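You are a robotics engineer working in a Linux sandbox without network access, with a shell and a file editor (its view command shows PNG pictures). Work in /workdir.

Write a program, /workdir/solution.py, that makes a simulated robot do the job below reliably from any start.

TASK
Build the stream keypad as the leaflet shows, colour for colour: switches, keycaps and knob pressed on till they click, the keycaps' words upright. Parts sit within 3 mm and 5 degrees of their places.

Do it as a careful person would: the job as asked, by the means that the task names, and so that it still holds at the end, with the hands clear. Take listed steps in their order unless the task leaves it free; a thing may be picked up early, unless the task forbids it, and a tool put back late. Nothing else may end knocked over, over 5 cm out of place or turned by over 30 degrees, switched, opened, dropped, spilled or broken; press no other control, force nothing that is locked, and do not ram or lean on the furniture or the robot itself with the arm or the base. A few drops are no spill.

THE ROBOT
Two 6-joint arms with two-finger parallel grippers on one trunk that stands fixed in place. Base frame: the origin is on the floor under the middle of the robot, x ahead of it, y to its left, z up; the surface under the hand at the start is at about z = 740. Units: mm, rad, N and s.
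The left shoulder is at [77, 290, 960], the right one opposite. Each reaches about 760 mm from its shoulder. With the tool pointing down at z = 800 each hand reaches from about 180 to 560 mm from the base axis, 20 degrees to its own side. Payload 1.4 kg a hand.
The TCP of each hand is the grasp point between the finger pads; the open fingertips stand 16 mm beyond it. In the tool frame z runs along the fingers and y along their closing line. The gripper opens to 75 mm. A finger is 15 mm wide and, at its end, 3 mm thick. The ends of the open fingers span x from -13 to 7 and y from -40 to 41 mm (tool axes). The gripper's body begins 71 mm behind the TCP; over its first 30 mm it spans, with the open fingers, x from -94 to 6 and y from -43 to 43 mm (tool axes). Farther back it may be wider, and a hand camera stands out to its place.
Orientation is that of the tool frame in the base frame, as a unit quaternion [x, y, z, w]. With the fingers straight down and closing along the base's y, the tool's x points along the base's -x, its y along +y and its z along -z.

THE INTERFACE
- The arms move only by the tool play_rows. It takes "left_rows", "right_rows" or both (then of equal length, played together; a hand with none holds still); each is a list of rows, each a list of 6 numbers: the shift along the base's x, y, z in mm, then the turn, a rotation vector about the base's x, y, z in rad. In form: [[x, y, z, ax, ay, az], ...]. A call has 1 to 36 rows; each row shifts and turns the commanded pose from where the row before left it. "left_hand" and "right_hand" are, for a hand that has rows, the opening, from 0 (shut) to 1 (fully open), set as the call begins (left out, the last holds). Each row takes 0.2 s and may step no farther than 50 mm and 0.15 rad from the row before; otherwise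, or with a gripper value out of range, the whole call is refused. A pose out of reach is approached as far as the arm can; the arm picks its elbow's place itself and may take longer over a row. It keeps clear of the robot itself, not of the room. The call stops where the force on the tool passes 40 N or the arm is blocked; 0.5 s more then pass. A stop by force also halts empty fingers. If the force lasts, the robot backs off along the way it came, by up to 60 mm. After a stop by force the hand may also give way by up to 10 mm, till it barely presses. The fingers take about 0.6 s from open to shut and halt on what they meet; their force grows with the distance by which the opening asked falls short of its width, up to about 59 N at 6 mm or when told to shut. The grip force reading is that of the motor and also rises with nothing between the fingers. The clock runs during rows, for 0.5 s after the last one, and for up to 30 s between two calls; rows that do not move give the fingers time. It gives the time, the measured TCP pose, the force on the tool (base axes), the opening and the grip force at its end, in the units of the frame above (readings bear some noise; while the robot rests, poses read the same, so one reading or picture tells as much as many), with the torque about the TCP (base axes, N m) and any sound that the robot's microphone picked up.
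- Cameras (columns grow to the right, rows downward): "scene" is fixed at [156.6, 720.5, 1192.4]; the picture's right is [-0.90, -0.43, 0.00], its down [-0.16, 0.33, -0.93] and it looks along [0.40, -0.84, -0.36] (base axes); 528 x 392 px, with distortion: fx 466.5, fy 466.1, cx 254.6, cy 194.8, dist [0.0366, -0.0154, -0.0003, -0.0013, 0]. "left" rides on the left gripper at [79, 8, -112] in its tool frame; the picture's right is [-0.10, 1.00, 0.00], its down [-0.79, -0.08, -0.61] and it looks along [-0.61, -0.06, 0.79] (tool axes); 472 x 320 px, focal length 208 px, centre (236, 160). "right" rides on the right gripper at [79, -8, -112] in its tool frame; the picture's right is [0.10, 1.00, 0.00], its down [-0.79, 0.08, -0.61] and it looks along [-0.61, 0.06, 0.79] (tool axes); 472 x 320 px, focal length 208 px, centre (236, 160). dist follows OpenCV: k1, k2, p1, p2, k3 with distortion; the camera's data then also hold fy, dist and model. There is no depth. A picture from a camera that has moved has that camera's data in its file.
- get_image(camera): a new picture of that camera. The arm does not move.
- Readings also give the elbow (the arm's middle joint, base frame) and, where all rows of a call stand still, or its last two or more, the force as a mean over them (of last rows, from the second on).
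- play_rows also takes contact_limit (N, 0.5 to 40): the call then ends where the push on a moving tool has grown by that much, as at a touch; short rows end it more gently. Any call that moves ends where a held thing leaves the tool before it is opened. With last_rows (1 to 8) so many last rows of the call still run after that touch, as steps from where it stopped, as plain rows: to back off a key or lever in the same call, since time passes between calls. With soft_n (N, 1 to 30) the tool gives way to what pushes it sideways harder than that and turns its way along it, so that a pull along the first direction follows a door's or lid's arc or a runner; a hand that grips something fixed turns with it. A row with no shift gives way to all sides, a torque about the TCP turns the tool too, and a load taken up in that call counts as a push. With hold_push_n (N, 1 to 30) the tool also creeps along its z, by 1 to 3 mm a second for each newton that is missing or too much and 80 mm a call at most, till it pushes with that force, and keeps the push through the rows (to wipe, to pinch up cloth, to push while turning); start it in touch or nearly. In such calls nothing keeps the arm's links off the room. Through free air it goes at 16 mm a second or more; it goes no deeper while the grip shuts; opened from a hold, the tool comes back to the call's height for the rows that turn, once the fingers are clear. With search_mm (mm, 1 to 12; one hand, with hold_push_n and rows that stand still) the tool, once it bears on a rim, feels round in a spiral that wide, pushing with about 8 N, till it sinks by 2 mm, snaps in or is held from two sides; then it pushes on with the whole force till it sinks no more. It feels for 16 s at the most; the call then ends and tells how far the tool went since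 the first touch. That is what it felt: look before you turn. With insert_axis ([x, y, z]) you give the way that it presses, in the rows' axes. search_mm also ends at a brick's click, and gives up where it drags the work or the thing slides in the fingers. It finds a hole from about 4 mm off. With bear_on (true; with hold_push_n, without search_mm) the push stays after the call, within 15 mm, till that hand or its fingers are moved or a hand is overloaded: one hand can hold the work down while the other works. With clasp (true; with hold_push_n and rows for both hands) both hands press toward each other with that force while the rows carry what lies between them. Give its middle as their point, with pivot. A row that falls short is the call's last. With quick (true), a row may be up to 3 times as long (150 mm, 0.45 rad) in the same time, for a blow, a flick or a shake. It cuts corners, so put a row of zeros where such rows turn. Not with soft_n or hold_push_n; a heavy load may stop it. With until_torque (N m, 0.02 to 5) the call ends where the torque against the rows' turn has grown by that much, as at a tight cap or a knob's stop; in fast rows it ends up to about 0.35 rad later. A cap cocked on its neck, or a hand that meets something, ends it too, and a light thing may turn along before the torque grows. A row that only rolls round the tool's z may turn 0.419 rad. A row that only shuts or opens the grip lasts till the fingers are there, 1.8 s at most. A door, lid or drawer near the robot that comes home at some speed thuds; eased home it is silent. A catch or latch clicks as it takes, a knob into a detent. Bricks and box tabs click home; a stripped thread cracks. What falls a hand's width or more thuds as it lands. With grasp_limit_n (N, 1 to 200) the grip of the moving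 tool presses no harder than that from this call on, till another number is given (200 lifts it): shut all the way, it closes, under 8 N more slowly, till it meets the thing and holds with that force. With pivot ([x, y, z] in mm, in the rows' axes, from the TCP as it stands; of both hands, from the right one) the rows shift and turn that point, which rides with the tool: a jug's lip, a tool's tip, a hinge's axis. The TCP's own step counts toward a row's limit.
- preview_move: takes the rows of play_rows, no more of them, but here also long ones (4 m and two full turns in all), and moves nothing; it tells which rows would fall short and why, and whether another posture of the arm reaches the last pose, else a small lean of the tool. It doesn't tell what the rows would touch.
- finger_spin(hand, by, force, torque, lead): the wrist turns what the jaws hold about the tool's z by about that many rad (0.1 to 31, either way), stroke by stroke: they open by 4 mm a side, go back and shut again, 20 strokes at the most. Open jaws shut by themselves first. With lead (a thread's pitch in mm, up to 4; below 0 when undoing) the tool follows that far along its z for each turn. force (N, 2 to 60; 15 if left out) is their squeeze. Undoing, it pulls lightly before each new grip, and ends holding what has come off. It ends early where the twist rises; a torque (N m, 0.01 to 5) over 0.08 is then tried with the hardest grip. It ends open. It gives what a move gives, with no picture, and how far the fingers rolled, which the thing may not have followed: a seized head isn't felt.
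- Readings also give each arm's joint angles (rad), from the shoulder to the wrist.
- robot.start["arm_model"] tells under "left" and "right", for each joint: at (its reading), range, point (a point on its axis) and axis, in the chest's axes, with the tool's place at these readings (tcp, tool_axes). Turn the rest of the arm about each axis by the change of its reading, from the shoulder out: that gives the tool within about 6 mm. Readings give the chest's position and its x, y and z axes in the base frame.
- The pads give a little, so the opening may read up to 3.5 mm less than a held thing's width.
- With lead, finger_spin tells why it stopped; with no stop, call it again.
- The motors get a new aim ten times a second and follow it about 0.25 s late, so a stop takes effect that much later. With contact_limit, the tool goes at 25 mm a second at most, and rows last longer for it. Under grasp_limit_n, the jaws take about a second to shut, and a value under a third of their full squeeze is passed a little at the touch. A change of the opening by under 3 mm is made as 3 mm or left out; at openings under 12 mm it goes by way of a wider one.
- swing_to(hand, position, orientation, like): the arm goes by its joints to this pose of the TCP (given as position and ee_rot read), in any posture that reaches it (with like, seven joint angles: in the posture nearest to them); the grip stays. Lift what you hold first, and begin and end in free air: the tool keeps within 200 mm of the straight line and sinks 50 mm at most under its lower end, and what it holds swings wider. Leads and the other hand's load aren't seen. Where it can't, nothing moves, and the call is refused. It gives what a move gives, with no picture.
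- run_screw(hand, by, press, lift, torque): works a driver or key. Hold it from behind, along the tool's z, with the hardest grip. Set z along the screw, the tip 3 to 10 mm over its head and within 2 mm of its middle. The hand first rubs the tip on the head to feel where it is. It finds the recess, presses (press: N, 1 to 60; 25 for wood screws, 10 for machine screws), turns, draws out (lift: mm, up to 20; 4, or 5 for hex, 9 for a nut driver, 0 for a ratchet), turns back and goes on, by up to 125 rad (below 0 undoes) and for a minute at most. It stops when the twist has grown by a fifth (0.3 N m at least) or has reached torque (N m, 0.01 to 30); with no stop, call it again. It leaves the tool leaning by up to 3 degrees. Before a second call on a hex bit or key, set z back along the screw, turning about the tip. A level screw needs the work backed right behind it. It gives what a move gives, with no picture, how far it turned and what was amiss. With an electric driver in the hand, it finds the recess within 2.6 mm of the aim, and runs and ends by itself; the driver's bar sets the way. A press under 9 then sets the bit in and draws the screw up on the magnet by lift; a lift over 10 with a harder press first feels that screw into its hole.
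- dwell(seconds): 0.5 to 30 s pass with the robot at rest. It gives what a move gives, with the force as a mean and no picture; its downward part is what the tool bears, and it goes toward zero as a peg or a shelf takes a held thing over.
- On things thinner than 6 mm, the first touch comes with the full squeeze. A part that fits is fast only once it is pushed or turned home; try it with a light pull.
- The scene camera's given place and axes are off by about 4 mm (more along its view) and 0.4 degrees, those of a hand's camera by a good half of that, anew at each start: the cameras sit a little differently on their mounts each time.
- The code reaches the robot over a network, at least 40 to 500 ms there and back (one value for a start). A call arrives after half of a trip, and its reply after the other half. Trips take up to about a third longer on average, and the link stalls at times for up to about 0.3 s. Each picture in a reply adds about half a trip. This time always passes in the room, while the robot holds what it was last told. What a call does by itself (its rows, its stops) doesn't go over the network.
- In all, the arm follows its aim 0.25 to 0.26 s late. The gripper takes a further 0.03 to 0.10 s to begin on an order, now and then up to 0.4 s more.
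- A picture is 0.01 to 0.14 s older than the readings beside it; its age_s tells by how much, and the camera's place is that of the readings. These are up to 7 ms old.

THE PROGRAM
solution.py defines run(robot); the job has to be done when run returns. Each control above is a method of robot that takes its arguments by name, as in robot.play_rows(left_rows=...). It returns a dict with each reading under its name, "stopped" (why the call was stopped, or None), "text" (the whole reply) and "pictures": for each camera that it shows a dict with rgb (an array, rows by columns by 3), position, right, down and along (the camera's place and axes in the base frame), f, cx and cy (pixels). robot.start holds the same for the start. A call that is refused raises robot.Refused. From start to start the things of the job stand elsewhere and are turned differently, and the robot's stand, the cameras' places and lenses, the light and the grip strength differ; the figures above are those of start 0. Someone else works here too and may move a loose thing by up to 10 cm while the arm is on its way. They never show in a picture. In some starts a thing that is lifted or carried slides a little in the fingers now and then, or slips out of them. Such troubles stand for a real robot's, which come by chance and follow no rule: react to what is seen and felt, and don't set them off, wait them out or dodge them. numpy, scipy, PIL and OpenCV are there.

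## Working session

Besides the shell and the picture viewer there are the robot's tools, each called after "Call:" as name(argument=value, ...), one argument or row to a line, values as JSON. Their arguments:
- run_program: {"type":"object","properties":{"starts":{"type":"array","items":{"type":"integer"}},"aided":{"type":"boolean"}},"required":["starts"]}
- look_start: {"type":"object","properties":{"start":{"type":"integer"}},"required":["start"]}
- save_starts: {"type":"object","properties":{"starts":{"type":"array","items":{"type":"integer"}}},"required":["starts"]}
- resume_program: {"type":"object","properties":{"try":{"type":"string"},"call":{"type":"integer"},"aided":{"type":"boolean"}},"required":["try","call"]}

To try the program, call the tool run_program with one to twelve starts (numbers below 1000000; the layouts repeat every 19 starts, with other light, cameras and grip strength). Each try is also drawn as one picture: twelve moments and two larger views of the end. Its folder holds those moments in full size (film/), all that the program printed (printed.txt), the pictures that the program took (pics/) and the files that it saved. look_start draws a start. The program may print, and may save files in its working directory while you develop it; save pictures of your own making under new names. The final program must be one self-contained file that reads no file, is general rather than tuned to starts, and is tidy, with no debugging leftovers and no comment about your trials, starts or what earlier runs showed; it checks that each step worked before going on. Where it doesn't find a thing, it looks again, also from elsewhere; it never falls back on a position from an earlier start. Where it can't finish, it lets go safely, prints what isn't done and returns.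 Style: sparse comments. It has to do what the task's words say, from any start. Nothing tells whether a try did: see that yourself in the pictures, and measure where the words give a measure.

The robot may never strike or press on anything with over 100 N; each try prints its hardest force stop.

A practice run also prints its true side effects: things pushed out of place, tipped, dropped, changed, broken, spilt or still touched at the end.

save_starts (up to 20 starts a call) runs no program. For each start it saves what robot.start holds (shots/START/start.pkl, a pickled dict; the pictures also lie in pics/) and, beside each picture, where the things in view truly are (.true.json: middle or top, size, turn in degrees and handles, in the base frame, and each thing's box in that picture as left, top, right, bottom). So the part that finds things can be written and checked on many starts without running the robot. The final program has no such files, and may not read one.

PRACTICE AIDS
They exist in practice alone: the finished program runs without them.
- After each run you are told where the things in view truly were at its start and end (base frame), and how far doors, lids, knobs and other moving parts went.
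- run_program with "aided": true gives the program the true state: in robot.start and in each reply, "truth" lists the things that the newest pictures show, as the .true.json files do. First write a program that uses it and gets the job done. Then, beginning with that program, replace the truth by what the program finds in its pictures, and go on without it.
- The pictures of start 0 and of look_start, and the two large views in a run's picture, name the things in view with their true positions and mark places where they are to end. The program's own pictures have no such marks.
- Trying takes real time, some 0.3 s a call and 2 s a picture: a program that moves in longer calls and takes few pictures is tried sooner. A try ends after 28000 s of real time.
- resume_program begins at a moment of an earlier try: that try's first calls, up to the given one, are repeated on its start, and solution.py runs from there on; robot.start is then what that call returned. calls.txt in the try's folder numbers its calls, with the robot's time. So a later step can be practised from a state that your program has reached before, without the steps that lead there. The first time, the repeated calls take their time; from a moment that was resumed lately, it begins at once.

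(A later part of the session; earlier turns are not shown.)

```bash
cd /workdir && cat src/scout.py src/plan.py
```

```text
TURNS = np.diag([0, 0, 0, 0.2, 0.2, 0.2])[3:]


class Scout:
    """Finds the small parts by their colours, and their kinds and poses by fitting their solids."""
    CELL = 3.0
    GRID = np.moveaxis(np.mgrid[170:800:CELL, -480:480:CELL, 0:1], 0, -1)[:, :, 0]

    def __init__(self, bench, plan):
        self.bench, self.plan, self.empty, self.last, self.anyhow = bench, plan, [], {}, False

    def solids(self, colour):
        return [solid for other, solid in SEATS if other == colour and (colour, solid) not in self.bench.mounted]

    def distances(self, point):
        return np.linalg.norm((self.GRID - point)[..., :2], axis=-1)

    def lookalikes(self, view, colour, grow):
        """Where a picture has this colour but no loose part: on the plate, the circuit board or a mounted part."""
        bench = self.bench
        hulls = [points for (other, _), points in zip(bench.mounted, bench.hulls(loose=False)) if other == colour]
        for v, half in (((-15.5, 2), (15.5, 2)) if bench.seated else ((0, 17.5),)) * (colour == "green"):
            hulls.append(placed(box(ROW, v, 87.5, half, CASE_TOP, CASE_TOP + 1), bench.belief["case"]))
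        brass = cover(view, bench.plate_hull() * (colour in ("yellow", "orange")), grow)
        if colour == "orange":
            brass[cv2.cvtColor(cv2.blur(view.image, (3, 3)), cv2.COLOR_RGB2HSV)[..., 0] < 26] = 0
        return brass | cover(view, hulls, grow)

    def patch(self, view, colour, middle):
        return Patch(view, colour, middle, view.fingers | self.lookalikes(view, colour, 1), 18)

    def evidence(self, view, colour, grid):
        """How much each point of a grid looks like a part of this colour, and how well the view shows it."""
        bench, b = self.bench, self.bench.belief
        hulls = bench.hulls(loose=False)
        if colour in ("white", "yellow", "orange"):
            hulls += bench.rim_hulls()
        if colour == "white":
            hulls += bench.case_hull() + bench.plate_hull()
        points = grid + UP * (bench.ground(grid) + 8)[..., None]
        pixels = view.pixel(points)
        known = (sample(view.gripper, pixels) == 0) & (pixels > 0).all(-1) & (pixels < view.size - 1).all(-1)
        known &= ((points - view.at) @ view.axes[:, 2] > 30) & (grid[..., 0] < b["board"][0] + 190)
        free = sample(cover(view, hulls, 2) | self.lookalikes(view, colour, 2), pixels) == 0
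        if colour == "white":
            light = np.log(sample(view.image.min(2), pixels) + 8)
            ground = cv2.morphologyEx(light, cv2.MORPH_OPEN, np.ones((11, 11)))
            vivid = sample(np.ptp(view.image, axis=2) / (view.image.max(2) + 8), pixels) * free > 0.38
            score = np.clip((light - ground - 0.12) / 0.2, 0, 1) * (cv2.dilate(np.uint8(vivid), np.ones((7, 7))) == 0)
        else:
            score = sample(tinted(view.image, colour).astype(np.float32), pixels)
            free &= cv2.dilate(np.uint8(cv2.blur(score * free, (25, 25)) > 0.42), np.ones((25, 25))) == 0
        score, known = (score * known * free).astype(np.float32), known.astype(np.float32)
        inner = cv2.blur(score, (5, 5))
        outer = (cv2.blur(score, (17, 17)) * 17 ** 2 - cv2.blur(score, (11, 11)) * 11 ** 2) / (17 ** 2 - 11 ** 2)
        near = np.minimum(220 / np.linalg.norm(points - view.at, axis=-1), 1.2) ** 3
        return inner - 2 * outer, cv2.blur(known, (5, 5)) ** 3 * near

    def survey(self, views, colour, grid):
        scores, weights = np.array([self.evidence(view, colour, grid) for view in views]).swapaxes(0, 1)
        return (scores * weights).sum(0) / (weights.sum(0) + 0.05), weights.sum(0)

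    def note(self, views, skip=None):
        """Brings the list of loose parts up to date with these pictures, and gives how well they show the bench."""
        bench, seen = self.bench, 0
        for colour in filter(self.solids, ("white", *HUES)):
            score, seen = self.survey(views, colour, self.GRID)
            for part in [part for part in bench.loose if part.colour == colour]:
                near = self.distances(part.middle()) < 14
                if part is not skip and colour != "white" and near.any() and seen[near].min() > 0.5:
                    peak = np.where(near, score, -1).argmax()
                    part.p[:2] += (self.GRID.reshape(-1, 3)[peak] - part.middle())[:2] * (not part.known)
                    if score.flat[peak] < 0.05:
                        self.lose(part)
                        continue
                score[self.distances(part.middle()) < 24] = 0
            for other, point in self.empty:
                score[self.distances(point) < 18 * (other == colour)] = 0
            while True:
                held = [arm.hold.part for arm in bench.arms if arm.hold and arm.hold.part]
                missing = len(self.solids(colour)) > sum(part.colour == colour for part in bench.loose + held)
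                if score.max() < (0.15 if missing else 1 if colour == "white" else 0.45):
                    break
                spot = self.GRID.reshape(-1, 3)[score.argmax()]
                bench.loose.append(Part(colour, spot + UP * bench.ground(spot)))
                dbg("  noted", colour, spot, "%.2f" % score.max())
                score[self.distances(spot) < 24] = 0
        return seen

    def lose(self, part):
        dbg("  lost", part.colour, part.p)
        self.last[part.colour] = part.p
        if part in self.bench.loose:
            self.bench.loose.remove(part)

    def find(self, colour, solid):
        """A loose part with its pose. Where it is missing, looks first round its last place and then all over."""
        bench, seen = self.bench, 0
        for _ in range(16):
            parts = [part for part in bench.loose if part.colour == colour and (part.solid is solid or not part.known)]
            for part in sorted(parts, key=lambda part: not part.known):
                if self.inspect(part) and part.solid is solid:
                    return part
            reach = np.minimum(*(self.distances(arm.kin.point[0]) for arm in bench.arms))
            odds = 0.03 + np.exp(-(self.distances(self.last.get(colour, np.array([400, 0, 0]))) / 120) ** 2)
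            odds *= np.exp(-3 * seen) * (reach < 640) * (self.GRID[..., 0] > 220)
            point = self.GRID.reshape(-1, 3)[np.where((reach < 600) & (self.GRID[..., 0] > 250), cv2.blur(odds, (40, 40)), 0).argmax()]
            dbg("  search", colour, point)
            seen = seen + self.note([bench.overview(point + UP * MAT)])
        self.empty, self.anyhow = [], self.anyhow or colour == "white"
        for part in bench.loose:
            part.known &= part.colour != colour
        raise Trouble("the %s %s is not to be seen" % (colour, solid.name))

    def inspect(self, part):
        """Looks at a part from close by till its kind and pose are clear, and tells whether it is there at all."""
        bench, views = self.bench, []
        while len(views) < 5:
            arm, p, R = self.plan.viewpoint(part.middle(), views)
            bench.travel(arm, p, R, 60)
            views.append(bench.look(arm, (8, 5, 3, 2)))
            best, *others = self.identify(part, views, self.solids(part.colour))
            rivals = [fit.merit for fit in others if fit.solid is not best.solid or fit.R[:, 2] @ best.R[:, 2] < 0.9]
            legible = best.solid is not KEYCAP or best.R[2, 2] < 0.97 or best.word[0] - best.word[1:].max() > 0.9
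            dbg_fit(bench, part, views, best, rivals)
            blank = part.colour == "white" and len(views) > 2 and best.word[0] < 1.5 and not self.anyhow
            if best.areas[-1] < -60 or (len(views) > 1 and best.area < 0) or blank:
                self.empty.append((part.colour, part.middle()))
                self.lose(part)
                self.note(views[-1:])
                return False
            part.solid, (part.p, part.R), part.word = best.solid, best.poses[-1], best.word
            if len(views) > 1 and legible and best.merit > max(rivals, default=-np.inf) + 25:
                break
        part.known = True
        bench.belief.reset("part", part.middle()[:2], [20, 20])
        sight_part(bench.belief, views[-1], part.middle())
        self.note(views, part)
        return True

    def track(self, part, view, hold=None):
        """Corrects a part's pose by one picture; fingers that have shut on it have turned and centred it."""
        belief, middle, R, ways = self.bench.belief, part.middle(), part.R, TURNS[2:] / 2
        if hold:
            p, held = hold.thing(view.p, view.R)
            across = unit(view.R[:, 1] * [1, 1, 0])
            shift = across * ((p + held @ part.solid.middle - middle) @ across)
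            middle = middle + shift
            belief.mean[belief.slot["part"]] += shift[:2]
            belief.fade("part", 1, 0.4 + 2 * np.abs(across[:2]))
            R, ways = rot(UP * rotvec(held @ R.T)[2]) @ R, [np.r_[3 * np.cross(across, UP), 0, 0, 0], np.r_[0, 0, 0, 0.01 * UP]]
        patch = self.patch(view, part.colour, middle)
        fit = Fit([patch], part.solid, middle, R, part.points()[:, 2].min(), ways, 0.3 if hold else 4).refine(5)
        if not hold:
            moved = Fit([patch], part.solid, middle, R, fit.floor, ways).align(10).refine(5)
            fit = max(fit, moved, key=lambda fit: fit.merit)
        dbg_track(self.bench, part, view, fit, hold)
        if not hold and (fit.gain[0] < 130 or (fit.area < -120 and fit.word[0] < 0.8)):
            self.lose(part)
            raise Trouble("the %s is no longer where it was" % part)
        part.p, part.R, part.word = fit.p, fit.R, part.word + fit.word
        part.p = part.p + sight_part(belief, view, part.middle()) - part.middle()
        dbg("    sighted", part.p - fit.p)

    def locate(self, part, views, reach):
        """The likeliest middle of a part within this reach of where it was."""
        n = int(reach / self.CELL) + 12
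        around = part.middle() * [1, 1, 0] + np.moveaxis(np.mgrid[-n:n + 1, -n:n + 1, 0:1], 0, -1)[:, :, 0] * self.CELL
        far = np.linalg.norm(around - around[n, n], axis=-1)
        score = cv2.GaussianBlur(self.survey(views, part.colour, around)[0], (0, 0), 1) - 0.3 * (far / reach) ** 2
        spot = around.reshape(-1, 3)[score.argmax()]
        return spot + UP * (self.bench.ground(spot) + 8)

    def by_word(self, patches, spot, floor):
        """The fit of an upright keycap that its word alone suggests."""
        p, tried = np.r_[spot[:2], floor], []
        for yaw in np.arange(0, 90, 7.5) * DEG:
            read = [read_word(patch.view, patch.colour, p, rot(UP * yaw), 36) for patch in patches]
            tried += [(sum(scores[k] for scores, _ in read), yaw + k * np.pi / 2, [(s[k], d[k]) for s, d in read]) for k in range(4)]
        _, yaw, found = max(tried, key=lambda t: t[0])
        fit = Fit(patches, KEYCAP, spot, rot(UP * yaw), floor, TURNS[2:]).align(8)
        for i, (score, shift) in enumerate(found):
            fit.first[i] = spot + shift if score > 0.5 else fit.first[i]
        return fit

    def identify(self, part, views, solids):
        """The fits of these solids to the part, in all the ways it may lie, with the best first."""
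        spot, fits = self.locate(part, views, 25), []
        floor = spot[2] - 8
        patches = [self.patch(view, part.colour, spot) for view in views]
        for solid in solids:
            tried = []
            for tilt in (*solid.rests, 0.55, 1.1, 2.5):
                for turn in np.arange(0, 2 * np.pi / (solid.sides if tilt in (0, np.pi) else 1), np.pi / (6 if tilt else 12)):
                    fit = Fit(patches, solid, spot, rot(UP * turn) @ rot([tilt, 0, 0]), floor, TURNS[2 * (tilt in solid.rests):])
                    fit.doubt = 0 if tilt == 0 else 10 + 5 * (tilt not in solid.rests) + 15 * (tilt > 2)
                    tried.append(fit.align(8))
            tried.sort(key=lambda fit: fit.doubt - fit.area)
            chosen = []
            for fit in tried:
                if all(other.axes[:, 2] @ fit.axes[:, 2] < 0.9 for other in chosen) and (len(chosen) < 4 or abs(fit.axes[2, 2]) > 0.99):
                    chosen.append(fit)
            if solid is KEYCAP:
                chosen.append(self.by_word(patches, spot, floor))
            for fit in chosen:
                fit.doubt += 15 * any(other.known and other is not part and str(other) == part.colour + " " + solid.name
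                                      for other in self.bench.loose)
                fits.append(fit.turn_to_word().refine(3).turn_to_word().refine(3))
        return sorted(fits, key=lambda fit: -fit.merit)


class Planner:
    """Chooses arms, grips and resting places by their clearance and by how easily the arms reach them."""
    LEANS = np.array([-30, -20, -10, 0, 9, 17, 25, 33, 41, 49]) * DEG
    VARIANTS = sorted((0.12 * abs(shift) + 0.25 * rise + 0.15 * (10 - spare), shift, rise, spare)
                      for shift in (0, -2, 2, -4, 4, -6) for rise in (0, 1.5, 3) for spare in (10, 7, 5))

    def __init__(self, bench):
        self.bench, self.reserved, self.chance = bench, [], np.random.default_rng(0)

    def crowding(self, p, R, opening, blocks, wanted=4.0):
        points = gripper_points(round(opening)) @ R.T + p
        low = (points[:, 2] - self.bench.ground(points)).min()
        return 0.15 * max(wanted - gap(points, blocks), 0) ** 2 + 3 * max(1.7 - low, 0) ** 2

    def holds(self, part):
        """The ways to take a part, each with its cost, its opening and the tool's slant against the part's axis."""
        solid, blocks = part.solid, self.bench.blocks(part)
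        for turn in range(solid.sides):
            own = part.R @ rot(UP * turn * 2 * np.pi / solid.sides)
            across = own[:, 1]
            down = unit(across * across[2] - UP)
            cants = (0, -0.22, 0.22, -0.44, 0.44) if abs(own[2, 2]) < 0.5 else (0,)
            for lean, cant in product(self.LEANS, cants) if abs(across[2]) < 0.6 else ():
                R = np.c_[np.cross(across, down), across, down] @ rot([cant, 0, 0]) @ rot([0, -lean, 0])
                slant, best = np.arctan2(R[:, 2] @ own[:, 0], -R[:, 2] @ own[:, 2]), (9, None, None)
                for cost, shift, rise, spare in self.VARIANTS:
                    if cost >= best[0]:
                        break
                    tip = [np.clip(4.5 * slant, -2, 2) + shift, 0, solid.low + 5.9 * np.sin(min(abs(slant), 0.5)) + rise]
                    p, opening = part.p + own @ tip - R[:, 2] * TIP, 2 * solid.half + spare
                    # A fingertip's lowest corner squeezes the part out if it bears near the edge of its side.
                    corner = abs(tip[0] - 5.9 * np.cos(slant) * np.clip(slant / 0.15, -1, 1))
                    cost += self.crowding(p, R, opening, blocks) + 2 * across[2] ** 2 + 4 * max(corner + 2.3 - solid.half, 0) ** 2
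                    best = min(best, (cost, p, opening), key=lambda option: option[0])
                if best[1] is not None:
                    yield best[0] + 12 * abs(cant), Hold((best[1], R), part.p, part.R, solid.points), best[2], slant

    def fitting(self, arm, part, hold):
        """The cost of mounting a part straight from this hold, and the part's turn on the case."""
        solid, best = part.solid, (np.inf, None)
        seat, axes = self.bench.on_case(SEATS[part.colour, solid], 0, solid.seat)
        for turn in np.arange(1 if solid is KEYCAP else solid.sides) * 2 * np.pi / solid.sides:
            p, R = hold.tool(seat, axes @ rot(UP * turn))
            if R[1, 1] > 0.7 and R[2, 2] < -0.75 and R[0, 2] > -0.1:
                cost = arm.effort(p, R) + max(arm.radius(seat) - 470, 0) / 90 + abs(R[0, 2] - 0.3)
                if cost < best[0] and solid is not SWITCH:
                    q = arm.joints(p, R, arm.seed(p))
                    cost += 0.8 * (26 - arm.bear(26, q, q)[0])
                best = min(best, (cost, turn), key=lambda option: option[0])
        return best

    def spots(self, part, fitter):
        """Free places to put a part down, on the board or in front of it, with their costs."""
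        blocks, (axes, centre), out = self.bench.blocks(part), frame(self.bench.belief["board"]), []
        for x, y in product(range(280, 600, 20), range(-320, 321, 20)):
            spot = np.array([x, y, 0.0])
            spot[2] = self.bench.ground(spot)
            room = min(gap(spot[None] + 3 * UP, group) for group in [blocks] + self.reserved)
            if room > 28 and abs((spot - centre) @ axes[:, 0]) < 245:
                out.append((abs(fitter.radius(spot) - 390) / 120 + max(335 - x, 0) / 20 + max(45 - room, 0) / 20
                            + np.linalg.norm(spot - part.p) / 400, spot))
        return sorted(out, key=lambda option: option[0])[:90]

    def resting(self, arm, part, hold):
        """The cost and the tool's pose for putting a held part down so that it can best be taken again."""
        seat, axes = self.bench.on_case(SEATS[part.colour, part.solid])
        fitter, tries = min(self.bench.arms, key=lambda other: other.radius(seat)), []
        for lean, (price, spot) in product(self.LEANS, self.spots(part, fitter)):
            own = tool_axes(0, lean) @ hold.R
            tilt = np.arccos(np.clip(own[2, 2], -1, 1))
            if tilt < 35 * DEG:
                price, ahead = price + tilt / 0.4, heading(own[:, 1] * np.sign(axes[0, 1]))
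            elif abs(tilt - 90 * DEG) < 20 * DEG:
                price, ahead = price + 5 + abs(own[2, 2]) * 2, heading(-own[:, 2])
            else:
                continue
            for turn in np.arange(-105, 106, 15) * DEG if arm.radius(spot) < 500 + 250 * lean else ():
                yaw = arm.bearing(spot) + turn
                off = abs(wrap(yaw + ahead - fitter.bearing(spot))) * (part.solid is KEYCAP or tilt > 1)
                tries.append((price + 0.15 * abs(turn) + 0.3 * off + 2 * max(off - 0.7, 0), spot, yaw, lean))
        blocks, best = self.bench.blocks(part), (np.inf, None)
        for cost, spot, yaw, lean in sorted(tries, key=lambda option: option[0])[:500]:
            if cost > best[0] - 0.3:
                break
            R = tool_axes(yaw, lean)
            points = hold.points @ R.T
            p = spot - [*points.mean(0)[:2], points[:, 2].min()]
            cost += self.crowding(p, R, 2 * part.solid.half + 8, blocks)
            if cost < best[0]:
                best = min(best, (cost + arm.effort(p, R), (p, R)), key=lambda option: option[0])
        return best

    def taking(self, part, direct):
        """The arm, hold and opening for a part, and whether it can go straight onto the case from there."""
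        straight, by_rest = [], []
        for cost, hold, opening, slant in self.holds(part):
            left = max(slant - 45 * DEG, -25 * DEG - slant, 0)
            backward = part.solid is KEYCAP and hold.R[0, 1] * self.bench.on_case(0)[1][0, 1] > 0.5
            for arm in self.bench.arms:
                total = cost + arm.effort(*hold.tool(part.p, part.R)) + min(part.tries, 4) * self.chance.uniform(0, 0.5)
                if total < np.inf:
                    fitting = self.fitting(arm, part, hold)[0] if direct else np.inf
                    straight.append((total + fitting, arm, hold, opening, True))
                    hint = min(left / 0.4, 5) + backward + 0.5 * abs(np.clip(slant, -0.5, 0.8) - 0.3)
                    by_rest.append((total + hint, total, arm, hold, opening))
        options = [option for option in straight if option[0] < np.inf]
        if min((option[0] for option in options), default=np.inf) > 2.5:
            for _, total, arm, hold, opening in sorted(by_rest, key=lambda option: option[0])[:6]:
                options.append((total + 2.5 + self.resting(arm, part, hold)[0], arm, hold, opening, False))
        best = min(options, key=lambda option: option[0], default=[np.inf])
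        if best[0] == np.inf:
            raise Trouble("no grip reaches the %s %s" % (part.colour, part.solid.name))
        dbg("plan", part.colour, part.solid.name, "cost %.1f" % best[0], best[1].name, "direct" if best[4] else "via rest", "opening", best[3], "hold", best[2].p, "tool z", best[2].tool(part.p, part.R)[1][:, 2], "yaw %.0f" % (heading(best[2].tool(part.p, part.R)[1][:, 1]) / DEG - 90))
        return best[1:]

    def pressing(self, top):
        """The arm and pose for pushing down on a point with the fingertips."""
        options = []
        for arm, turn, lean in product(self.bench.arms, (0, -np.pi / 2, np.pi / 2), np.arange(0, 36, 5) * DEG):
            R = tool_axes(wrap(2 * self.bench.belief["case"][2] + np.pi) / 2 + turn, lean)
            p = top - R @ [min(30 * lean, 5.9), 0, TIP]
            cost = arm.effort(p, R) + arm.radius(top) / 100 + 2 * lean + 0.3 * abs(turn) + 0.3 * arm.parked
            options.append((cost + self.chance.uniform(0, 0.2), arm, p, R))
        return min(options, key=lambda option: option[0])[1:]

    def post_grip(self, arm, goal):
        """How an arm best takes the shaft or a pin on its side of the case, to draw the case to the goal."""
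        bench, options = self.bench, []
        centre, axes = bench.on_case(0)
        blocks = bench.blocks("case")
        for u, lean, turn in product((*PINS, SHAFT), np.arange(15, 53, 3) * DEG, (0, -0.2)):
            post = bench.on_case(u, 0, 5.5 if u == SHAFT else 2.3)[0]
            if (post - centre)[1] * arm.side > 0:
                yaw = arm.bearing(post) * (1 + turn)
                R = tool_axes(yaw, lean)
                p = post - rot(UP * yaw) @ [np.clip(4 * (0.8 - lean), 0, 2), 0, 0] - R @ [5.9, 0, TIP]
                hold = Hold((p, R), centre, axes, box(0, 0, 1, 1, 0, 1))
                ends = (p, R), hold.tool(frame(goal)[1] + CASE_TOP * UP, frame(goal)[0])
                options.append((sum(arm.effort(*end) + self.crowding(*end, 24, blocks) for end in ends)
                                + lean - 0.3 * (u == SHAFT), hold))
        cost, hold = min(options, key=lambda option: option[0])
        dbg("post grip", arm.name, "cost %.1f" % cost, hold.tool(centre, axes)[0], "lean %.0f" % (np.arccos(-hold.R[2, 2]) / DEG))
        if cost == np.inf:
            raise Trouble("the %s arm does not reach the case" % arm.name)
        return hold

    def plate_grip(self, p, axes):
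        """The arm, hold and opening for the plate at this pose, and whether that is its middle web."""
        bench, options = self.bench, []
        seat, seat_axes = bench.on_case(ROW)
        seat_axes = facing(seat_axes)
        blocks, depth = bench.blocks("plate"), 4.3
        for arm, u, lean in product(bench.arms, (0, -76.5, 76.5), np.arange(26, 54, 3) * DEG):
            R = axes @ tool_axes(np.pi / 2, lean)
            corner = p + axes @ [u, depth * (np.tan(lean) - 1 / np.tan(lean)) / 2, PLATE[2] - depth]
            tool = corner - R @ [5.9, 0, TIP], R
            hold = Hold(tool, p, axes, PLATE_BOX)
            cost = arm.effort(*tool) + lean + 8 * max(lean - 44 * DEG, 0) + 0.15 * max(-gap(gripper_points(30) @ R.T + tool[0] + 3 * UP, blocks), 0) ** 2
            cost += 3 if u else arm.effort(*hold.tool(seat, seat_axes)) + 20 * max(lean - 38 * DEG, 0)
            options.append((cost, arm, hold, 31 if u else 21, u == 0))
        best = min(options, key=lambda option: option[0])
        dbg("plate grip", best[1].name, "cost %.1f" % best[0], best[4], "lean %.0f" % (np.arccos(-best[2].R[2, 2]) / DEG))
        if best[0] == np.inf:
            raise Trouble("no arm reaches the plate")
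        return best[1:]

    def viewpoint(self, point, views):
        """The arm and pose from which to see a point from close by, and from another side than in these views."""
        blocks, options = self.bench.blocks(), []
        for arm, turn, lean in product(self.bench.arms, np.arange(-80, 81, 20) * DEG, np.array((0, 10, 20, 30, 40, 49)) * DEG):
            R = tool_axes(arm.bearing(point) + turn, lean)
            sight, points = R @ [-0.21, 0, 0.978], gripper_points(60) @ R.T
            eye = R @ arm.mount_at
            distance = (eye[2] - points[:, 2].min() + 18) / -sight[2]
            while gap(points + point - sight * distance - eye, blocks) < 12 or body_gaps(point - sight * distance - eye, R)[0] < 20:
                distance += 5
            cost = distance / -sight[2] / 40 + 1.5 * abs(lean - 0.35) + 0.2 * abs(turn) + 0.5 * arm.parked
            cost += max(-arm.side * point[1], 0) / 100
            cost += sum(3 * max(0.55 - np.linalg.norm(sight - unit(point - view.at)), 0) for view in views)
            options.append((cost, arm, point - sight * distance - eye, R))
        best = (np.inf,)
        for cost, arm, p, R in sorted(options, key=lambda option: option[0]):
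            if cost < best[0]:
                best = min(best, (cost + arm.effort(p, R), arm, p, R), key=lambda option: option[0])
        if best[0] == np.inf:
            raise Trouble("no camera gets near %s" % np.round(point))
        return best[1:]
```

```bash
cd /workdir && grep -v "track\|sighted\|hover\|noted" runs/055_start58/out.txt | cut -c1-200
```

```text
671 RESUME 671
671 CKPT plate 671 cpu 1
673   seen yellow keycap left [419.6 282.7 740. ] areas [430.] gains [1105.] margin 143 [ 1.2 -0.   0.2  0. ] | ERR [1.4 0.9 0.5] dyaw -1 tilt 0/0
675   seen yellow keycap left [419.7 283.  740. ] areas [433. 474.] gains [1111. 1144.] margin 146 [ 2.6 -0.   0.3  0. ] | ERR [1.3 0.8 0.5] dyaw -0 tilt 0/0
675 plan yellow keycap cost 3.2 left via rest opening 27.5 hold [ 0.   0.  17.3] tool z [ 0.  0. -1.] yaw -263
686   at part [-0.1  0.4 -0.7] [-0.2 -0.8  1.4]
687   gripped 16.8 [-2.6 -0.4  2.5]
688   hold [ 0.4 -0.1 16.4] planned [ 0.   0.  17.3] turn [-0.3  0.1 -0.4] {'board': (59, 59), 'case': (0, 0)}
688   lost yellow [419.8 283.3 740. ]
689 put [399.9 119.6 756.5] tool z [ 0.  0. -1.] part z [-0.  0.  1.]
694   put at [-0.  -0.2  0.7] [ 0.2 -1.   4.7]
699   seen yellow keycap left [399.6 119.8 740. ] areas [429.] gains [940.] margin 141 [ 1.4 -0.   0.2  0. ] | ERR [1.4 0.6 0.5] dyaw -1 tilt 0/0
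701   seen yellow keycap left [400.  120.2 740. ] areas [428. 457.] gains [ 939. 1100.] margin 150 [2.8 0.  0.3 0. ] | ERR [2.  1.1 0.5] dyaw -0 tilt 0/0
701 plan yellow keycap cost 1.4 left direct opening 27.5 hold [ 2.7  0.  18.4] tool z [ 0.3 -0.1 -1. ] yaw -28
710   at part [-0.6  1.7 -1.8] [-1.3  1.3  3.1]
711   at part [ 0.8 -1.2  1.6] [0.1 0.1 1.6]
712   gripped 16.2 [-0.7 -0.3  3.1]
713   hold [ 3.8 -0.1 19.5] planned [ 2.7  0.  18.4] turn [-0.   0.1 -0.1] {'board': (74, 69), 'case': (9, 3)}
713   lost yellow [399.8 119.4 740. ]
721   landed [ 0.1  1.1 14.8] [-2.2  1.3  0.5]
723   touch [-0.2  0.6] [ 0.2  1.1 12.5] [ 3.3 -3.4 10.5] 16.2 {'board': (232, 223), 'case': (104, 69)} TRUE du 1 dv 1 h 13 yaw 0 tilt 1 []
724   press 7 [-5.2  4.   6.8] 16.2 []
725   press 13 [ 3.  -1.9 15.4] 16.2 []
726 heard snap
726   press 19 [ 1.4 -0.4 20.2] 16.2 []
727   press 24 [ 1.6 -1.5 24.2] 16.2 []
728 STOP left stopped in row 6 (left hand): the arm was blocked; the commanded pose is now the measured one [-2.1 -1.1 28.2]
728   pressed [ 1.3  0.1 12.5] TRUE du 1 dv -0 h 12 yaw 0 tilt 1
748   press 8 [ 3.8 -3.  11.8] 6.4 []
749   press 14 [-0.5  0.2 15.4] 6.4 []
750   press 20 [-0.6  0.3 20.9] 6.4 []
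751   press 25 [-2.4 -1.3 25.6] 6.4 []
753   thumbed 26.4 0.4 False
762   press 8 [ 2.9 -3.  12. ] 6.4 []
763   press 14 [-1.1 -0.3 15.4] 6.4 []
764   press 20 [-2.5  0.9 20.2] 6.4 []
765   press 25 [-4.1 -0.4 24.8] 6.4 []
767   thumbed 26.4 0.5 False
768 MOUNTED yellow keycap [] TRUE du 1 dv -0 h 12 yaw 0 tilt 0
768 CKPT yellowkeycap 768 cpu 11
770   seen teal knob left [392.8  32.7 740. ] areas [585.] gains [1416.] margin 38  | ERR [2.1 1.1 0.4] dyaw -37 tilt 0/0
772   seen teal knob left [392.   32.2 740. ] areas [571. 565.] gains [1385. 1364.] margin 70  | ERR [1.4 0.9 0.4] dyaw 40 tilt 0/0
772 plan teal knob cost 0.6 right direct opening 32.6 hold [ 5.4 -0.  21. ] tool z [ 0.3  0.3 -0.9] yaw 44
784   at part [1.2 1.1 1.3] [-0.7  0.7  1.5]
785   gripped 21.2 [-1.3 -0.6  3.4]
786   hold [ 7.1  0.3 21.3] planned [ 5.4 -0.  21. ] turn [-0.3  0.2 -0.2] {'board': (51, 37), 'case': (34, 33)}
786   lost teal [393.3  32.9 740. ]
798   landed [ 1.6  1.1 13.4] [-2.  -0.2  3.1]
800   touch [0. 0.] [ 1.8  1.3 13.4] [ 0.7  0.1 11.8] 21.2 {'board': (285, 230), 'case': (94, 51)} TRUE du 2 dv 1 h 14 yaw -53 tilt 0 []
803   landed [-1.4  0.3 12.9] [-0.5 -0.1  2.2]
805   touch [ 0.  -0.2] [-0.4  0.2  2.6] [2.2 1.1 6.7] 21.2 {'board': (266, 216), 'case': (96, 55)} TRUE du 0 dv 0 h 3 yaw -53 tilt 0 []
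806   press 7 [-3.6 -2.4  7.5] 21.2 []
807   press 13 [-1.9 -1.1 13.3] 21.2 []
808 heard snap
808   press 19 [-2.5 -1.6 19.1] 21.2 []
809   press 24 [-3.5 -1.  24.1] 21.2 []
810   press 29 [-4.5 -0.4 27.8] 21.2 []
811   pressed [-1.2  0.6  1.9] TRUE du 0 dv 0 h 2 yaw -54 tilt 0
820 TROUBLE the case is no longer where it was ['    seen(self.bench.look(arm, (8, 5, 3, 2)))', '    raise Trouble("the case is no longer where it was")']
831   press 8 [ 0.9  1.  11.4] 6.2 []
832   press 14 [ 1.8  1.5 17.4] 6.2 []
833   press 20 [-1.  -0.  22.5] 6.2 []
834   press 25 [-1.2 -0.2 27.3] 6.2 []
835 STOP right stopped in row 6 (right hand): the arm was blocked (hand on something outside); the commanded pose is now the measured one [-0.2  0.9 30.1]
835   thumbed 30.1 1.2 True
847   press 8 [ 1.2  1.8 11. ] 6.2 []
848   press 14 [-0.   0.7 17.4] 6.2 []
849   press 20 [-1.6  0.  22.6] 6.2 []
850   press 25 [-1.6 -0.3 27.4] 6.2 []
851 STOP right stopped in row 6 (right hand): the arm was blocked (hand on something outside); the commanded pose is now the measured one [-6.8 -1.6 28.9]
851   thumbed 28.9 0.9 True
853 MOUNTED teal knob [] TRUE du 0 dv -1 h 2 yaw -53 tilt 0
853 CKPT tealknob 853 cpu 22
```

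```bash
cd /workdir && cat src/kin.py src/cam.py src/edges.py
```

```text
from contextlib import suppress
from functools import lru_cache
from itertools import product

import numpy as np
import cv2
from scipy.ndimage import gaussian_filter1d, maximum_filter1d
from scipy.optimize import least_squares
from scipy.spatial.transform import Rotation

UP = np.array([0, 0, 1.0])
DEG = np.pi / 180


def rot(v):
    return cv2.Rodrigues(np.asarray(v, float))[0]


def rotvec(R):
    axis = np.array([R[2, 1] - R[1, 2], R[0, 2] - R[2, 0], R[1, 0] - R[0, 1]]) / 2
    sine, cosine = np.linalg.norm(axis), (np.trace(R) - 1) / 2
    return axis * np.arctan2(sine, cosine) / (sine + 1e-12) if cosine > -0.9 else Rotation.from_matrix(R).as_rotvec()


def wrap(angle):
    return (angle + np.pi) % (2 * np.pi) - np.pi


def heading(v):
    return np.arctan2(v[1], v[0])


def unit(v):
    return v / (np.linalg.norm(v) + 1e-12)


def tool_axes(yaw, lean=0.0):
    """Fingers down, camera toward the robot; then leaning away from the camera and turned about z."""
    return rot([0, 0, yaw]) @ rot([0, -lean, 0]) @ np.diag([-1.0, 1.0, -1.0])


class Kinematics:
    def __init__(self, model, chest):
        use = [i for i, r in enumerate(model["range"]) if r[1] > r[0]]
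        self.use = use
        self.at = np.array(model["at"])[use]
        self.lo, self.hi = np.array(model["range"])[use].T
        self.point = np.array(model["point"])[use] + chest
        self.axis = np.array(model["axis"])[use]
        self.axis /= np.linalg.norm(self.axis, axis=1)[:, None]
        self.tcp = np.array(model["tcp"]) + chest
        u, _, vt = np.linalg.svd(np.array(model["tool_axes"]).T)
        self.axes = u @ vt
        # With its elbow nearly straight the arm follows its aims erratically.
        upper, fore = np.cross(np.diff(self.point[1:4], axis=0), self.axis[2])
        self.lo[2] = self.at[2] - np.arctan2(np.cross(upper, fore) @ self.axis[2], upper @ fore) + 0.21

    def forward(self, q):
        R, t = np.eye(3), np.zeros(3)
        points, axes = [], []
        for p, a, d in zip(self.point, self.axis, q - self.at):
            points.append(R @ p + t)
            axes.append(R @ a)
            S = rot(a * d)
            t = t + R @ (p - S @ p)
            R = R @ S
        tcp = R @ self.tcp + t
        axes = np.array(axes)
        J = np.vstack([np.cross(axes, tcp - np.array(points)).T, axes.T])
        return tcp, R @ self.axes, J

    def inverse(self, p, R, q):
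        w = np.array([1, 1, 2, 300, 300, 300.0])
        misses = [np.inf] * 4
        for _ in range(60):
            p0, R0, J = self.forward(q)
            e = np.r_[p - p0, rotvec(R @ R0.T)] * w
            misses.append(np.linalg.norm(e))
            if misses[-1] < 0.05 or misses[-1] > 0.97 * misses[-5]:
                break
            J = J * w[:, None]
            for _ in range(2):
                dq = np.linalg.solve(J.T @ J + 20 * np.eye(6), J.T @ e)
                J = J * np.where(dq < 0, q > self.lo, q < self.hi)
            dq *= 0.4 / max(np.abs(dq).max(), 0.4)
            q = np.clip(q + dq, self.lo, self.hi)
        return q, misses[-1]


class View:
    """A picture with the place of its camera: axes holds the picture's right, down and along as columns."""

    def __init__(self, pic):
        self.rgb = np.ascontiguousarray(pic["rgb"])
        self.size = np.array(self.rgb.shape[1::-1])
        self.image = self.rgb.astype(np.float32)
        self.f = np.array([pic["f"], pic.get("fy", pic["f"])], float)
        self.c = np.array([pic["cx"], pic["cy"]], float) - 0.5
        self.at = np.array(pic["position"], float)
        u, _, vt = np.linalg.svd(np.array([pic["right"], pic["down"], pic["along"]], float).T)
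        self.axes = u @ vt

    def pixel(self, points):
        q = (np.asarray(points, float) - self.at) @ self.axes
        return q[..., :2] / np.maximum(q[..., 2:], 1.0) * self.f + self.c

    def ray(self, pixels):
        xy = (np.asarray(pixels, float) - self.c) / self.f
        return np.concatenate([xy, np.ones_like(xy[..., :1])], -1) @ self.axes.T

    def on_level(self, pixels, z):
        d = self.ray(pixels)
        return self.at + d * ((z - self.at[2]) / np.minimum(d[..., 2:], -1e-3))


LIGHT, GREEN, BRASS = range(3)
MIXES = np.array([[1 / 3, 1 / 3, 1 / 3], [-0.5, 1, -0.5], [0.7, 0.3, -1]], np.float32)
TIP = 14.1


def sample(image, pixels):
    shape = pixels.shape[:-1]
    if not pixels.size:
        return np.zeros(shape + image.shape[2:], image.dtype)
    flat = np.ascontiguousarray(pixels.reshape(shape[0], -1, 2), np.float32)
    out = cv2.remap(image, flat, None, cv2.INTER_LINEAR, borderMode=cv2.BORDER_REPLICATE)
    return out.reshape(shape + image.shape[2:])


def edge(a, b, channel, step, line=0, sigma=0.35):
    """Samples on a level edge, with the higher value on its left seen from above, or on a thin bright stripe that
    lies line mm from the next. Columns: point, direction, channel, line, sigma in pixels."""
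    a, b = np.array(a, float), np.array(b, float)
    length = np.linalg.norm(b - a)
    n = max(1, int(length / step))
    t = (np.arange(n)[:, None] + 0.5) / n
    return np.c_[a + t * (b - a), np.tile(np.r_[(b - a) / length, channel, line, sigma], (n, 1))]


def outline(u, v, a, b, z, channel, step, trim=1.5, **kw):
    """The four edges of a rectangle of half sides a and b; z may differ for front, right, back and left."""
    c = np.array([(u - a, v - b), (u + a, v - b), (u + a, v + b), (u - a, v + b)], float)
    out = []
    for i, h in enumerate(np.broadcast_to(z, 4)):
        p, q = c[i], c[(i + 1) % 4]
        d = (q - p) / np.linalg.norm(q - p) * trim
        out.append(edge([*(p + d), h], [*(q - d), h], channel, step, **kw))
    return np.vstack(out)


def flipped(edges):
    return edges * [1, 1, 1, -1, -1, -1, 1, 1, 1]


def moved(edges, R, t):
    return np.c_[edges[:, :3] @ R.T + t, edges[:, 3:6] @ R.T, edges[:, 6:]]


def find_edges(view, edges, reach, hidden):
    """Seeks each sample across its edge. Gives the pixel found, the normal and a weight (0 where none is found)."""
    at = view.pixel(edges[:, :3])
    along = view.pixel(edges[:, :3] + edges[:, 3:6]) - at
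    along /= np.linalg.norm(along, axis=1, keepdims=True) + 1e-9
    normal = np.c_[-along[:, 1], along[:, 0]]
    half = int(np.ceil(2 * reach)) + 6
    s = np.arange(-half, half + 1) / 2
    grid = at[:, None] + s[None, :, None] * normal[:, None]
    rgb = sum(sample(view.image, grid + k * along[:, None]) for k in (-2, -1, 0, 1, 2)) / 5
    value = np.einsum("nsc,nc->ns", rgb, MIXES[edges[:, 6].astype(int)])
    step = gaussian_filter1d(value, 1.5, axis=1, order=1, mode="nearest") * -4.5
    stripe = gaussian_filter1d(value, 2.0, axis=1, order=2, mode="nearest") * -16
    reply = np.where(edges[:, 7:8] > 0, stripe, step)
    blocked = sample(hidden, grid) > 0
    blocked |= (grid < 2).any(-1) | (grid > view.size - 3).any(-1)
    blocked = maximum_filter1d(blocked.view(np.uint8), 7, axis=1) > 0
    peak = (reply > np.roll(reply, 1, 1)) & (reply >= np.roll(reply, -1, 1)) & (np.abs(s) <= reach) & ~blocked
    score = np.where(peak, reply * np.exp(-0.5 * (s / reach) ** 2), -1)
    k = np.clip(score.argmax(1), 1, 2 * half - 1)
    i = np.arange(len(k))
    a, b, c = reply[i, k - 1], reply[i, k], reply[i, k + 1]
    offset = s[k] + 0.25 * (c - a) / np.maximum(2 * b - a - c, 1e-6)
    seen = ~blocked[:, half] & ((edges[:, :3] - view.at) @ view.axes[:, 2] > 25)
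    found = seen & (score[i, k] > 0) & (b > np.where(edges[:, 7] > 0, 2.0, 5.0))
    weight = found / (edges[:, 8] ** 2 + (2.0 / np.maximum(b, 1)) ** 2)
    return at + np.where(found, offset, 0)[:, None] * normal, normal, weight, seen


def pixel_rate(view, points, normal):
    """How the pixel moves along the normal as the point moves."""
    q = (points - view.at) @ view.axes
    z = np.maximum(q[:, 2], 1.0)
    g = normal * view.f / z[:, None]
    return np.c_[g, -(g * q[:, :2]).sum(1) / z] @ view.axes.T


def finger_edges(width):
    corners = np.array([(6.5, 7.45, -15), (5.9, 2.7, TIP), (5.9, 0, TIP), (-6.1, 0, TIP), (-31, 0.8, -15)])
    out = []
    for side in (-1, 1):
        c = (corners + [0, width / 2, 0]) * [1, side, 1]
        for i, step in enumerate((3.5, 2, 2.9, 6)):
            out.append(edge(*c[i:i + 2][::-side], LIGHT, step))
    return np.vstack(out)


def finger_hulls(width):
    tip = [(5.9, 0, TIP), (5.9, 2.7, TIP), (-6.1, 0, TIP), (-6.1, 2.7, TIP)]
    knee = [(6.5, 0, -15), (6.5, 7.5, -15), (-31, 0, -15), (-31, 5, -15)]
    base = [(9, 0, -66), (9, 27, -66), (9, 24, -52), (-90, 0, -60)]
    return [(np.array(part, float) + [0, width / 2, 0]) * [1, side, 1]
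            for side in (-1, 1) for part in (tip + knee, knee + base)]


def cover(view, hulls, grow=0):
    mask = np.zeros(view.size[::-1], np.uint8)
    for points in hulls:
        depth = (points - view.at) @ view.axes[:, 2] - 10
        ahead, behind = np.flatnonzero(depth > 0), np.flatnonzero(depth <= 0)
        cuts = [points[i] + (points[k] - points[i]) * depth[i] / (depth[i] - depth[k]) for i, k in product(ahead, behind)]
        if len(ahead):
            pixels = view.pixel(np.vstack([points[ahead], *cuts]))
            cv2.fillConvexPoly(mask, cv2.convexHull(np.round(pixels * 8).astype(np.int32)), 255, shift=3)
    return cv2.dilate(mask, np.ones((2 * grow + 1,) * 2, np.uint8))


def box(u, v, a, b, low, high):
    return np.array([(u + i * a, v + j * b, z) for i in (-1, 1) for j in (-1, 1) for z in (low, high)], float)


@lru_cache(None)
def gripper_points(opening):
    """Points over the fingers, the body and the camera, in the tool's axes."""
    points = [*product((63, 79, 95), range(-24, 25, 12), (-130, -114, -98)), *box(-44, 0, 50, 45, -100, -71)]
    for z in (TIP + 1, 12, 9, 6, 2, -3, -9, -15, -27, -40, -55):
        back, front, thick = (np.interp(z, (-66, -15, TIP), v) for v in ((-90, -31, -6.1), (9, 6.5, 5.9), (27, 7.5, 2.7)))
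        points += product(np.linspace(back, front, 5 if z > 0 else 8), np.outer((-1, 1), (opening / 2, opening / 2 + thick)).flat, [z])
    return np.array(points)


def body_gaps(p, R):
    """How far the camera and the gripper's body are from the robot's stand and from its chest."""
    centres, radii = np.array([(79, 0, -112), (-44, 0, -85)]) @ R.T + p, (36, 92)
    return (np.linalg.norm(np.maximum(centres[:, ::2] - (161, 835), 0), axis=1) - radii).min(), (centres[:, 0] - 90 - radii).min()
```

```bash
cd /workdir && cat src/flat.py src/word.py | cut -c1-220
```

```text
TABLE, MAT, RIM, CASE_TOP = 740.0, 749.0, 757.0, 769.1
ROW, PITCH, SHAFT = -17.5, 24.0, 88.0
PLATE, HOLE, RAILS = (86.0, 14.0, 5.0), 7.1, 757.0
SOCKETS, PINS = ROW + PITCH * (np.arange(6) - 2.5), (ROW - 78, ROW + 78)

BOARD_EDGES = np.vstack(
    [flipped(outline(0, -0.5, 268.2, 153, MAT, LIGHT, 10, trim=5, sigma=0.6))]
    + [edge((u, -148, MAT), (u, 148, MAT), LIGHT, 12, line=50) for u in range(-250, 251, 50)]
    + [edge((-262, v, MAT), (262, v, MAT), LIGHT, 12, line=50) for v in range(-100, 101, 50)])
CASE_OUTLINE = outline(0, 0, 108.9, 38.9, CASE_TOP, LIGHT, 6, trim=5, sigma=0.8)
CASE_EDGES = np.vstack([CASE_OUTLINE, outline(ROW, 0, 86.55, 16.4, CASE_TOP, GREEN, 4)]
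                       + [outline(u, 0, 6.75, 6.75, CASE_TOP, LIGHT, 4, line=10) for u in SOCKETS])
PLATE_BOX = box(0, 0, *PLATE[:2], 0, PLATE[2])
PLATE_UNDERSIDE = np.mgrid[-1:1:44j, -1:1:7j, 0:1].reshape(3, -1).T * PLATE


def frame(place):
    return rot([0, 0, place[2]]), np.array([place[0], place[1], 0.0])


def facing(axes):
    """Of a thing's two like turns, the one whose y points away from the robot."""
    return axes @ rot(UP * np.pi * (axes[0, 1] < 0))


def placed(points, place):
    R, t = frame(place)
    return np.asarray(points, float) @ R.T + t


def plate_edges(eye):
    """The plate's outline, which is vague where a side shows, and the rims that hide a hole's wall from eye."""
    (a, b, thick), out = PLATE, []
    corners = [(-a, -b), (a, -b), (a, b), (-a, b)]
    for i, near in enumerate((eye[1] < -b, eye[0] > a, eye[1] > b, eye[0] < -a)):
        z = thick * (0.5 if near else 1)
        out.append(edge((*corners[i], z), (*corners[i - 3], z), BRASS, 4, sigma=1.5 if near else 0.35)[1:-1])
    for u in SOCKETS - ROW:
        rim = flipped(outline(u, 0, HOLE, HOLE, thick, BRASS, 3, trim=2.5))
        near = [eye[1] < -HOLE, eye[0] > u + HOLE, eye[1] > HOLE, eye[0] < u - HOLE]
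        out.append(rim[np.repeat(near, len(rim) // 4)])
    return np.vstack(out)


def seated_edges(eye):
    """The case with the plate on it, which hides the far edge of the circuit board."""
    side = np.sign(eye[1])
    near = edge((ROW + 84 * side, 16.4 * side, CASE_TOP), (ROW - 84 * side, 16.4 * side, CASE_TOP), GREEN, 4)
    seat = [ROW, 0, CASE_TOP]
    return np.vstack([CASE_OUTLINE, near, moved(plate_edges(eye - seat), np.eye(3), seat)])


def usable(view, edges, reach):
    """Thin lines are sought only from close by or where they show far apart, vague edges only from afar."""
    sight = view.at - edges[:, :3]
    apart = edges[:, 7] * view.f[0] * sight[:, 2] / np.linalg.norm(sight, axis=1) / np.linalg.norm(np.cross(sight, edges[:, 3:6]), axis=1)
    return ((edges[:, 7] == 0) | (reach < np.maximum(4.5, apart / 4))) & ((edges[:, 8] < 1.2) | (reach > 2.5))


def seek_rectangle(view, score, z, a, b, band, turns):
    """The best place for a level rectangle of half sides a and b that scores higher than its surround."""
    cell = 4.0 if a > 150 else 2.0
    x, y = np.meshgrid(np.arange(150, 900, cell), np.arange(-500, 600, cell))
    points = np.stack([x, y, np.full_like(x, z)], -1)
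    pixels = view.pixel(points)
    known = (sample(view.gripper, pixels) == 0) & (pixels > 1).all(-1) & (pixels < view.size - 2).all(-1)
    level = sample(score.astype(np.float32), pixels) * known
    n = int((np.hypot(a, b) + band) / cell)
    dx, dy = np.meshgrid(*[np.arange(-n, n + 1) * cell] * 2)
    best = (-np.inf, None)
    for turn in turns:
        c, s = np.cos(turn), np.sin(turn)
        out = np.maximum(np.abs(c * dx + s * dy) - a, np.abs(c * dy - s * dx) - b)
        kernel = np.where(np.abs(out) < band, -np.sign(out), 0).astype(np.float32)
        reply = cv2.filter2D(level, -1, kernel / np.abs(kernel).sum(), borderType=cv2.BORDER_CONSTANT)
        k = np.unravel_index(reply.argmax(), reply.shape)
        if reply[k] > best[0]:
            best = (float(reply[k]), np.array([x[k], y[k], turn]))
    return best


def register(belief, view, things, reaches, offset=0):
    """Corrects the belief by the edges in one picture. things(view) lists name, edges and mask for each thing.
    Gives, for each, how many samples were in view and how many of them fit."""
    arm, prior, info = view.arm, belief.mean.copy(), np.linalg.inv(belief.cov)
    belief.mean = prior + offset
    for reach in reaches:
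        arm.place_camera(view)
        found = []
        for name, edges, hidden in things(view):
            there = moved(edges, *frame(belief[name]))
            sight = view.at - there[:, :3]
            use = usable(view, there, reach) & (sight[:, 2] > 0.17 * np.linalg.norm(sight, axis=1))
            found.append((name, edges[use], *find_edges(view, there[use], reach, hidden)))
        loose = max(1.0, reach / 2.5)
        for _ in range(4):
            rate = arm.place_camera(view)
            A, b, tally = info.copy(), info @ (belief.mean - prior), {}
            for name, edges, pixels, normal, weight, seen in found:
                points = placed(edges[:, :3], belief[name])
                miss = ((view.pixel(points) - pixels) * normal).sum(1)
                g = pixel_rate(view, points, normal)
                J = -np.c_[g, np.cross(points - view.p, g)] @ rate
                J[:, belief.slot[name]] = np.c_[g[:, :2], np.cross(points - frame(belief[name])[1], g)[:, 2]]
                w = 0.25 * weight / loose ** 2 / (1 + (miss / (0.7 * loose)) ** 2) ** 2
                A += J.T @ (J * w[:, None])
                b += J.T @ (w * miss)
                tally[name] = (int(seen.sum()), int(((np.abs(miss) < 0.8) & (weight > 0)).sum()))
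            belief.mean = belief.mean - np.linalg.solve(A, b)
    arm.place_camera(view)
    view.found = found
    return tally, np.linalg.inv(A)


def sight_part(belief, view, seen):
    """Corrects the belief by where a picture shows the part that is being taken, and gives the part's place."""
    pixel, rate = view.pixel(seen), view.arm.place_camera(view)
    belief.fade("part", 1, [0.3, 0.3])
    for _ in range(2):
        point = np.r_[belief["part"], seen[2]]
        g, miss = pixel_rate(view, np.array([point, point]), np.eye(2)), view.pixel(point) - pixel
        J = -np.c_[g, np.cross(point - view.p, g)] @ rate
        J[:, belief.slot["part"]] = g[:, :2]
        spread = J @ belief.cov @ J.T + 0.6 ** 2 * np.eye(2)
        if miss @ np.linalg.solve(spread, miss) < 16:
            break
        belief.reset("part", seen[:2], [20, 20])
    gain = belief.cov @ J.T @ np.linalg.inv(spread)
    belief.mean, belief.cov = belief.mean - gain @ miss, belief.cov - gain @ spread @ gain.T
    view.arm.place_camera(view)
    return np.r_[belief["part"], seen[2]]


def fit_plate(view, p, R, sigma, hidden, reaches=(6, 4, 3, 2)):
    """The share of the plate's edges that fit one picture, and its pose in all six ways."""
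    x, sigma = np.zeros(6), np.array(sigma, float)
    for reach in reaches:
        S = rot(x[3:]) @ R
        edges = plate_edges((view.at - p - x[:3]) @ S)
        edges = edges[usable(view, moved(edges, S, p + x[:3]), reach)]
        pixels, normal, weight, seen = find_edges(view, moved(edges, S, p + x[:3]), reach, hidden)
        loose = max(1.0, reach / 2.5)
        for _ in range(4):
            arms = edges[:, :3] @ (rot(x[3:]) @ R).T
            miss = ((view.pixel(arms + p + x[:3]) - pixels) * normal).sum(1)
            g = pixel_rate(view, arms + p + x[:3], normal)
            J = np.c_[g, np.cross(arms, g)]
            w = 0.25 * weight / loose ** 2 / (1 + (miss / (0.7 * loose)) ** 2) ** 2
            x -= np.linalg.solve(J.T @ (J * w[:, None]) + np.diag(sigma ** -2), J.T @ (w * miss) + x / sigma ** 2)
    return ((np.abs(miss) < 0.8) & (weight > 0)).sum() / (seen.sum() + 15), p + x[:3], rot(x[3:]) @ R


WORDS = {"white": "MIC", "green": "CAM", "orange": "GAME", "red": "LIVE", "blue": "CHAT", "yellow": "CLIP"}
BOW = [(61, 13), (53, 7), (38, 5), (21, 9), (12, 22), (11, 36), (12, 50), (21, 63), (38, 67), (53, 64), (61, 56)]
LETTERS = {"A": (72, [(8, 3), (36, 68), (64, 3)], [(20, 22), (52, 22)]),
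           "C": (72, BOW),
           "E": (67, [(58, 6), (14, 6), (14, 66), (56, 66)], [(14, 37), (53, 37)]),
           "G": (78, [(45, 32), (66, 32), (66, 14)] + BOW[1:]),
           "H": (72, [(14, 3), (14, 68)], [(58, 3), (58, 68)], [(14, 37), (58, 37)]),
           "I": (28, [(14, 3), (14, 68)]),
           "L": (61, [(14, 68), (14, 6), (54, 6)]),
           "M": (83, [(13, 3), (13, 67), (20, 67), (41, 5), (63, 67), (70, 67), (70, 3)]),
           "P": (67, [(14, 3), (14, 66), (44, 66), (55, 59), (55, 40), (44, 32), (14, 32)]),
           "T": (54, [(23, 3), (23, 66)], [(-1, 66), (48, 66)]),
           "V": (67, [(7, 68), (33, 3), (60, 68)])}
PALE, GRAIN, WORD_HEIGHT = ("green", "red", "blue"), 0.25, 11.4


@lru_cache(None)
def bars(colour):
    """The strokes of a keycap's word as rectangles on its top."""
    word, out = WORDS[colour], []
    width, half = sum(LETTERS[letter][0] for letter in word), 8 if colour in PALE else 6
    left = -width / 2
    for letter in word:
        for stroke in LETTERS[letter][1:]:
            stroke = np.array(stroke) + (left, -36)
            for a, b in zip(stroke, stroke[1:]):
                along = unit(b - a) * half
                side = along[::-1] * (-1, 1)
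                out.append([a - along / 2 - side, b + along / 2 - side, b + along / 2 + side, a - along / 2 + side])
        left += LETTERS[letter][0]
    return np.insert(np.array(out) * 12.9 / width, 2, WORD_HEIGHT, axis=2)


@lru_cache(None)
def lettering(colour):
    """The word as it is printed on a keycap, with a pixel for each GRAIN and its rows running up."""
    canvas = np.zeros((640, 640), np.uint8)
    for bar in bars(colour):
        cv2.fillConvexPoly(canvas, np.int32(bar[:, :2] * 10 / GRAIN + 320), 255)
    return cv2.resize(canvas.astype(np.float32), (64, 64), interpolation=cv2.INTER_AREA) * (1 if colour in PALE else -1)


def read_word(view, colour, p, R, reach=7):
    """How well the word fits a keycap's top for each quarter turn of the keycap, and at which shifts."""
    top, scores, shifts = p + R[:, 2] * WORD_HEIGHT, np.zeros(4), np.zeros((4, 3))
    grid = np.stack(np.meshgrid(*[(np.arange(-n - reach, n + reach) + 0.5) * GRAIN for n in (25, 12)]), -1)
    for turn in range(4) if unit(view.at - top) @ R[:, 2] > 0.3 else ():
        axes = (R @ rot(UP * turn * np.pi / 2))[:, :2].T
        pixels = view.pixel(top + grid @ axes)
        inner = pixels[reach:-reach, reach:-reach]
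        if sample(view.fingers, inner).any() or inner.min() < 0 or inner[..., 0].max() > view.size[0]:
            return scores * 0, shifts
        spread = np.exp(-((inner[4:21, 17:34] - inner[12, 25]) ** 2).sum(-1) / 0.8)
        pattern = cv2.filter2D(lettering(colour), -1, spread / spread.sum())[20:-20, 7:-7]
        _, fit, _, at = cv2.minMaxLoc(cv2.matchTemplate(sample(view.image, pixels).mean(2), pattern, cv2.TM_CCOEFF_NORMED))
        scores[turn], shifts[turn] = -np.log(1.02 - max(fit, 0) ** 2), (np.array(at) - reach) * GRAIN @ axes
    return scores, shifts
```

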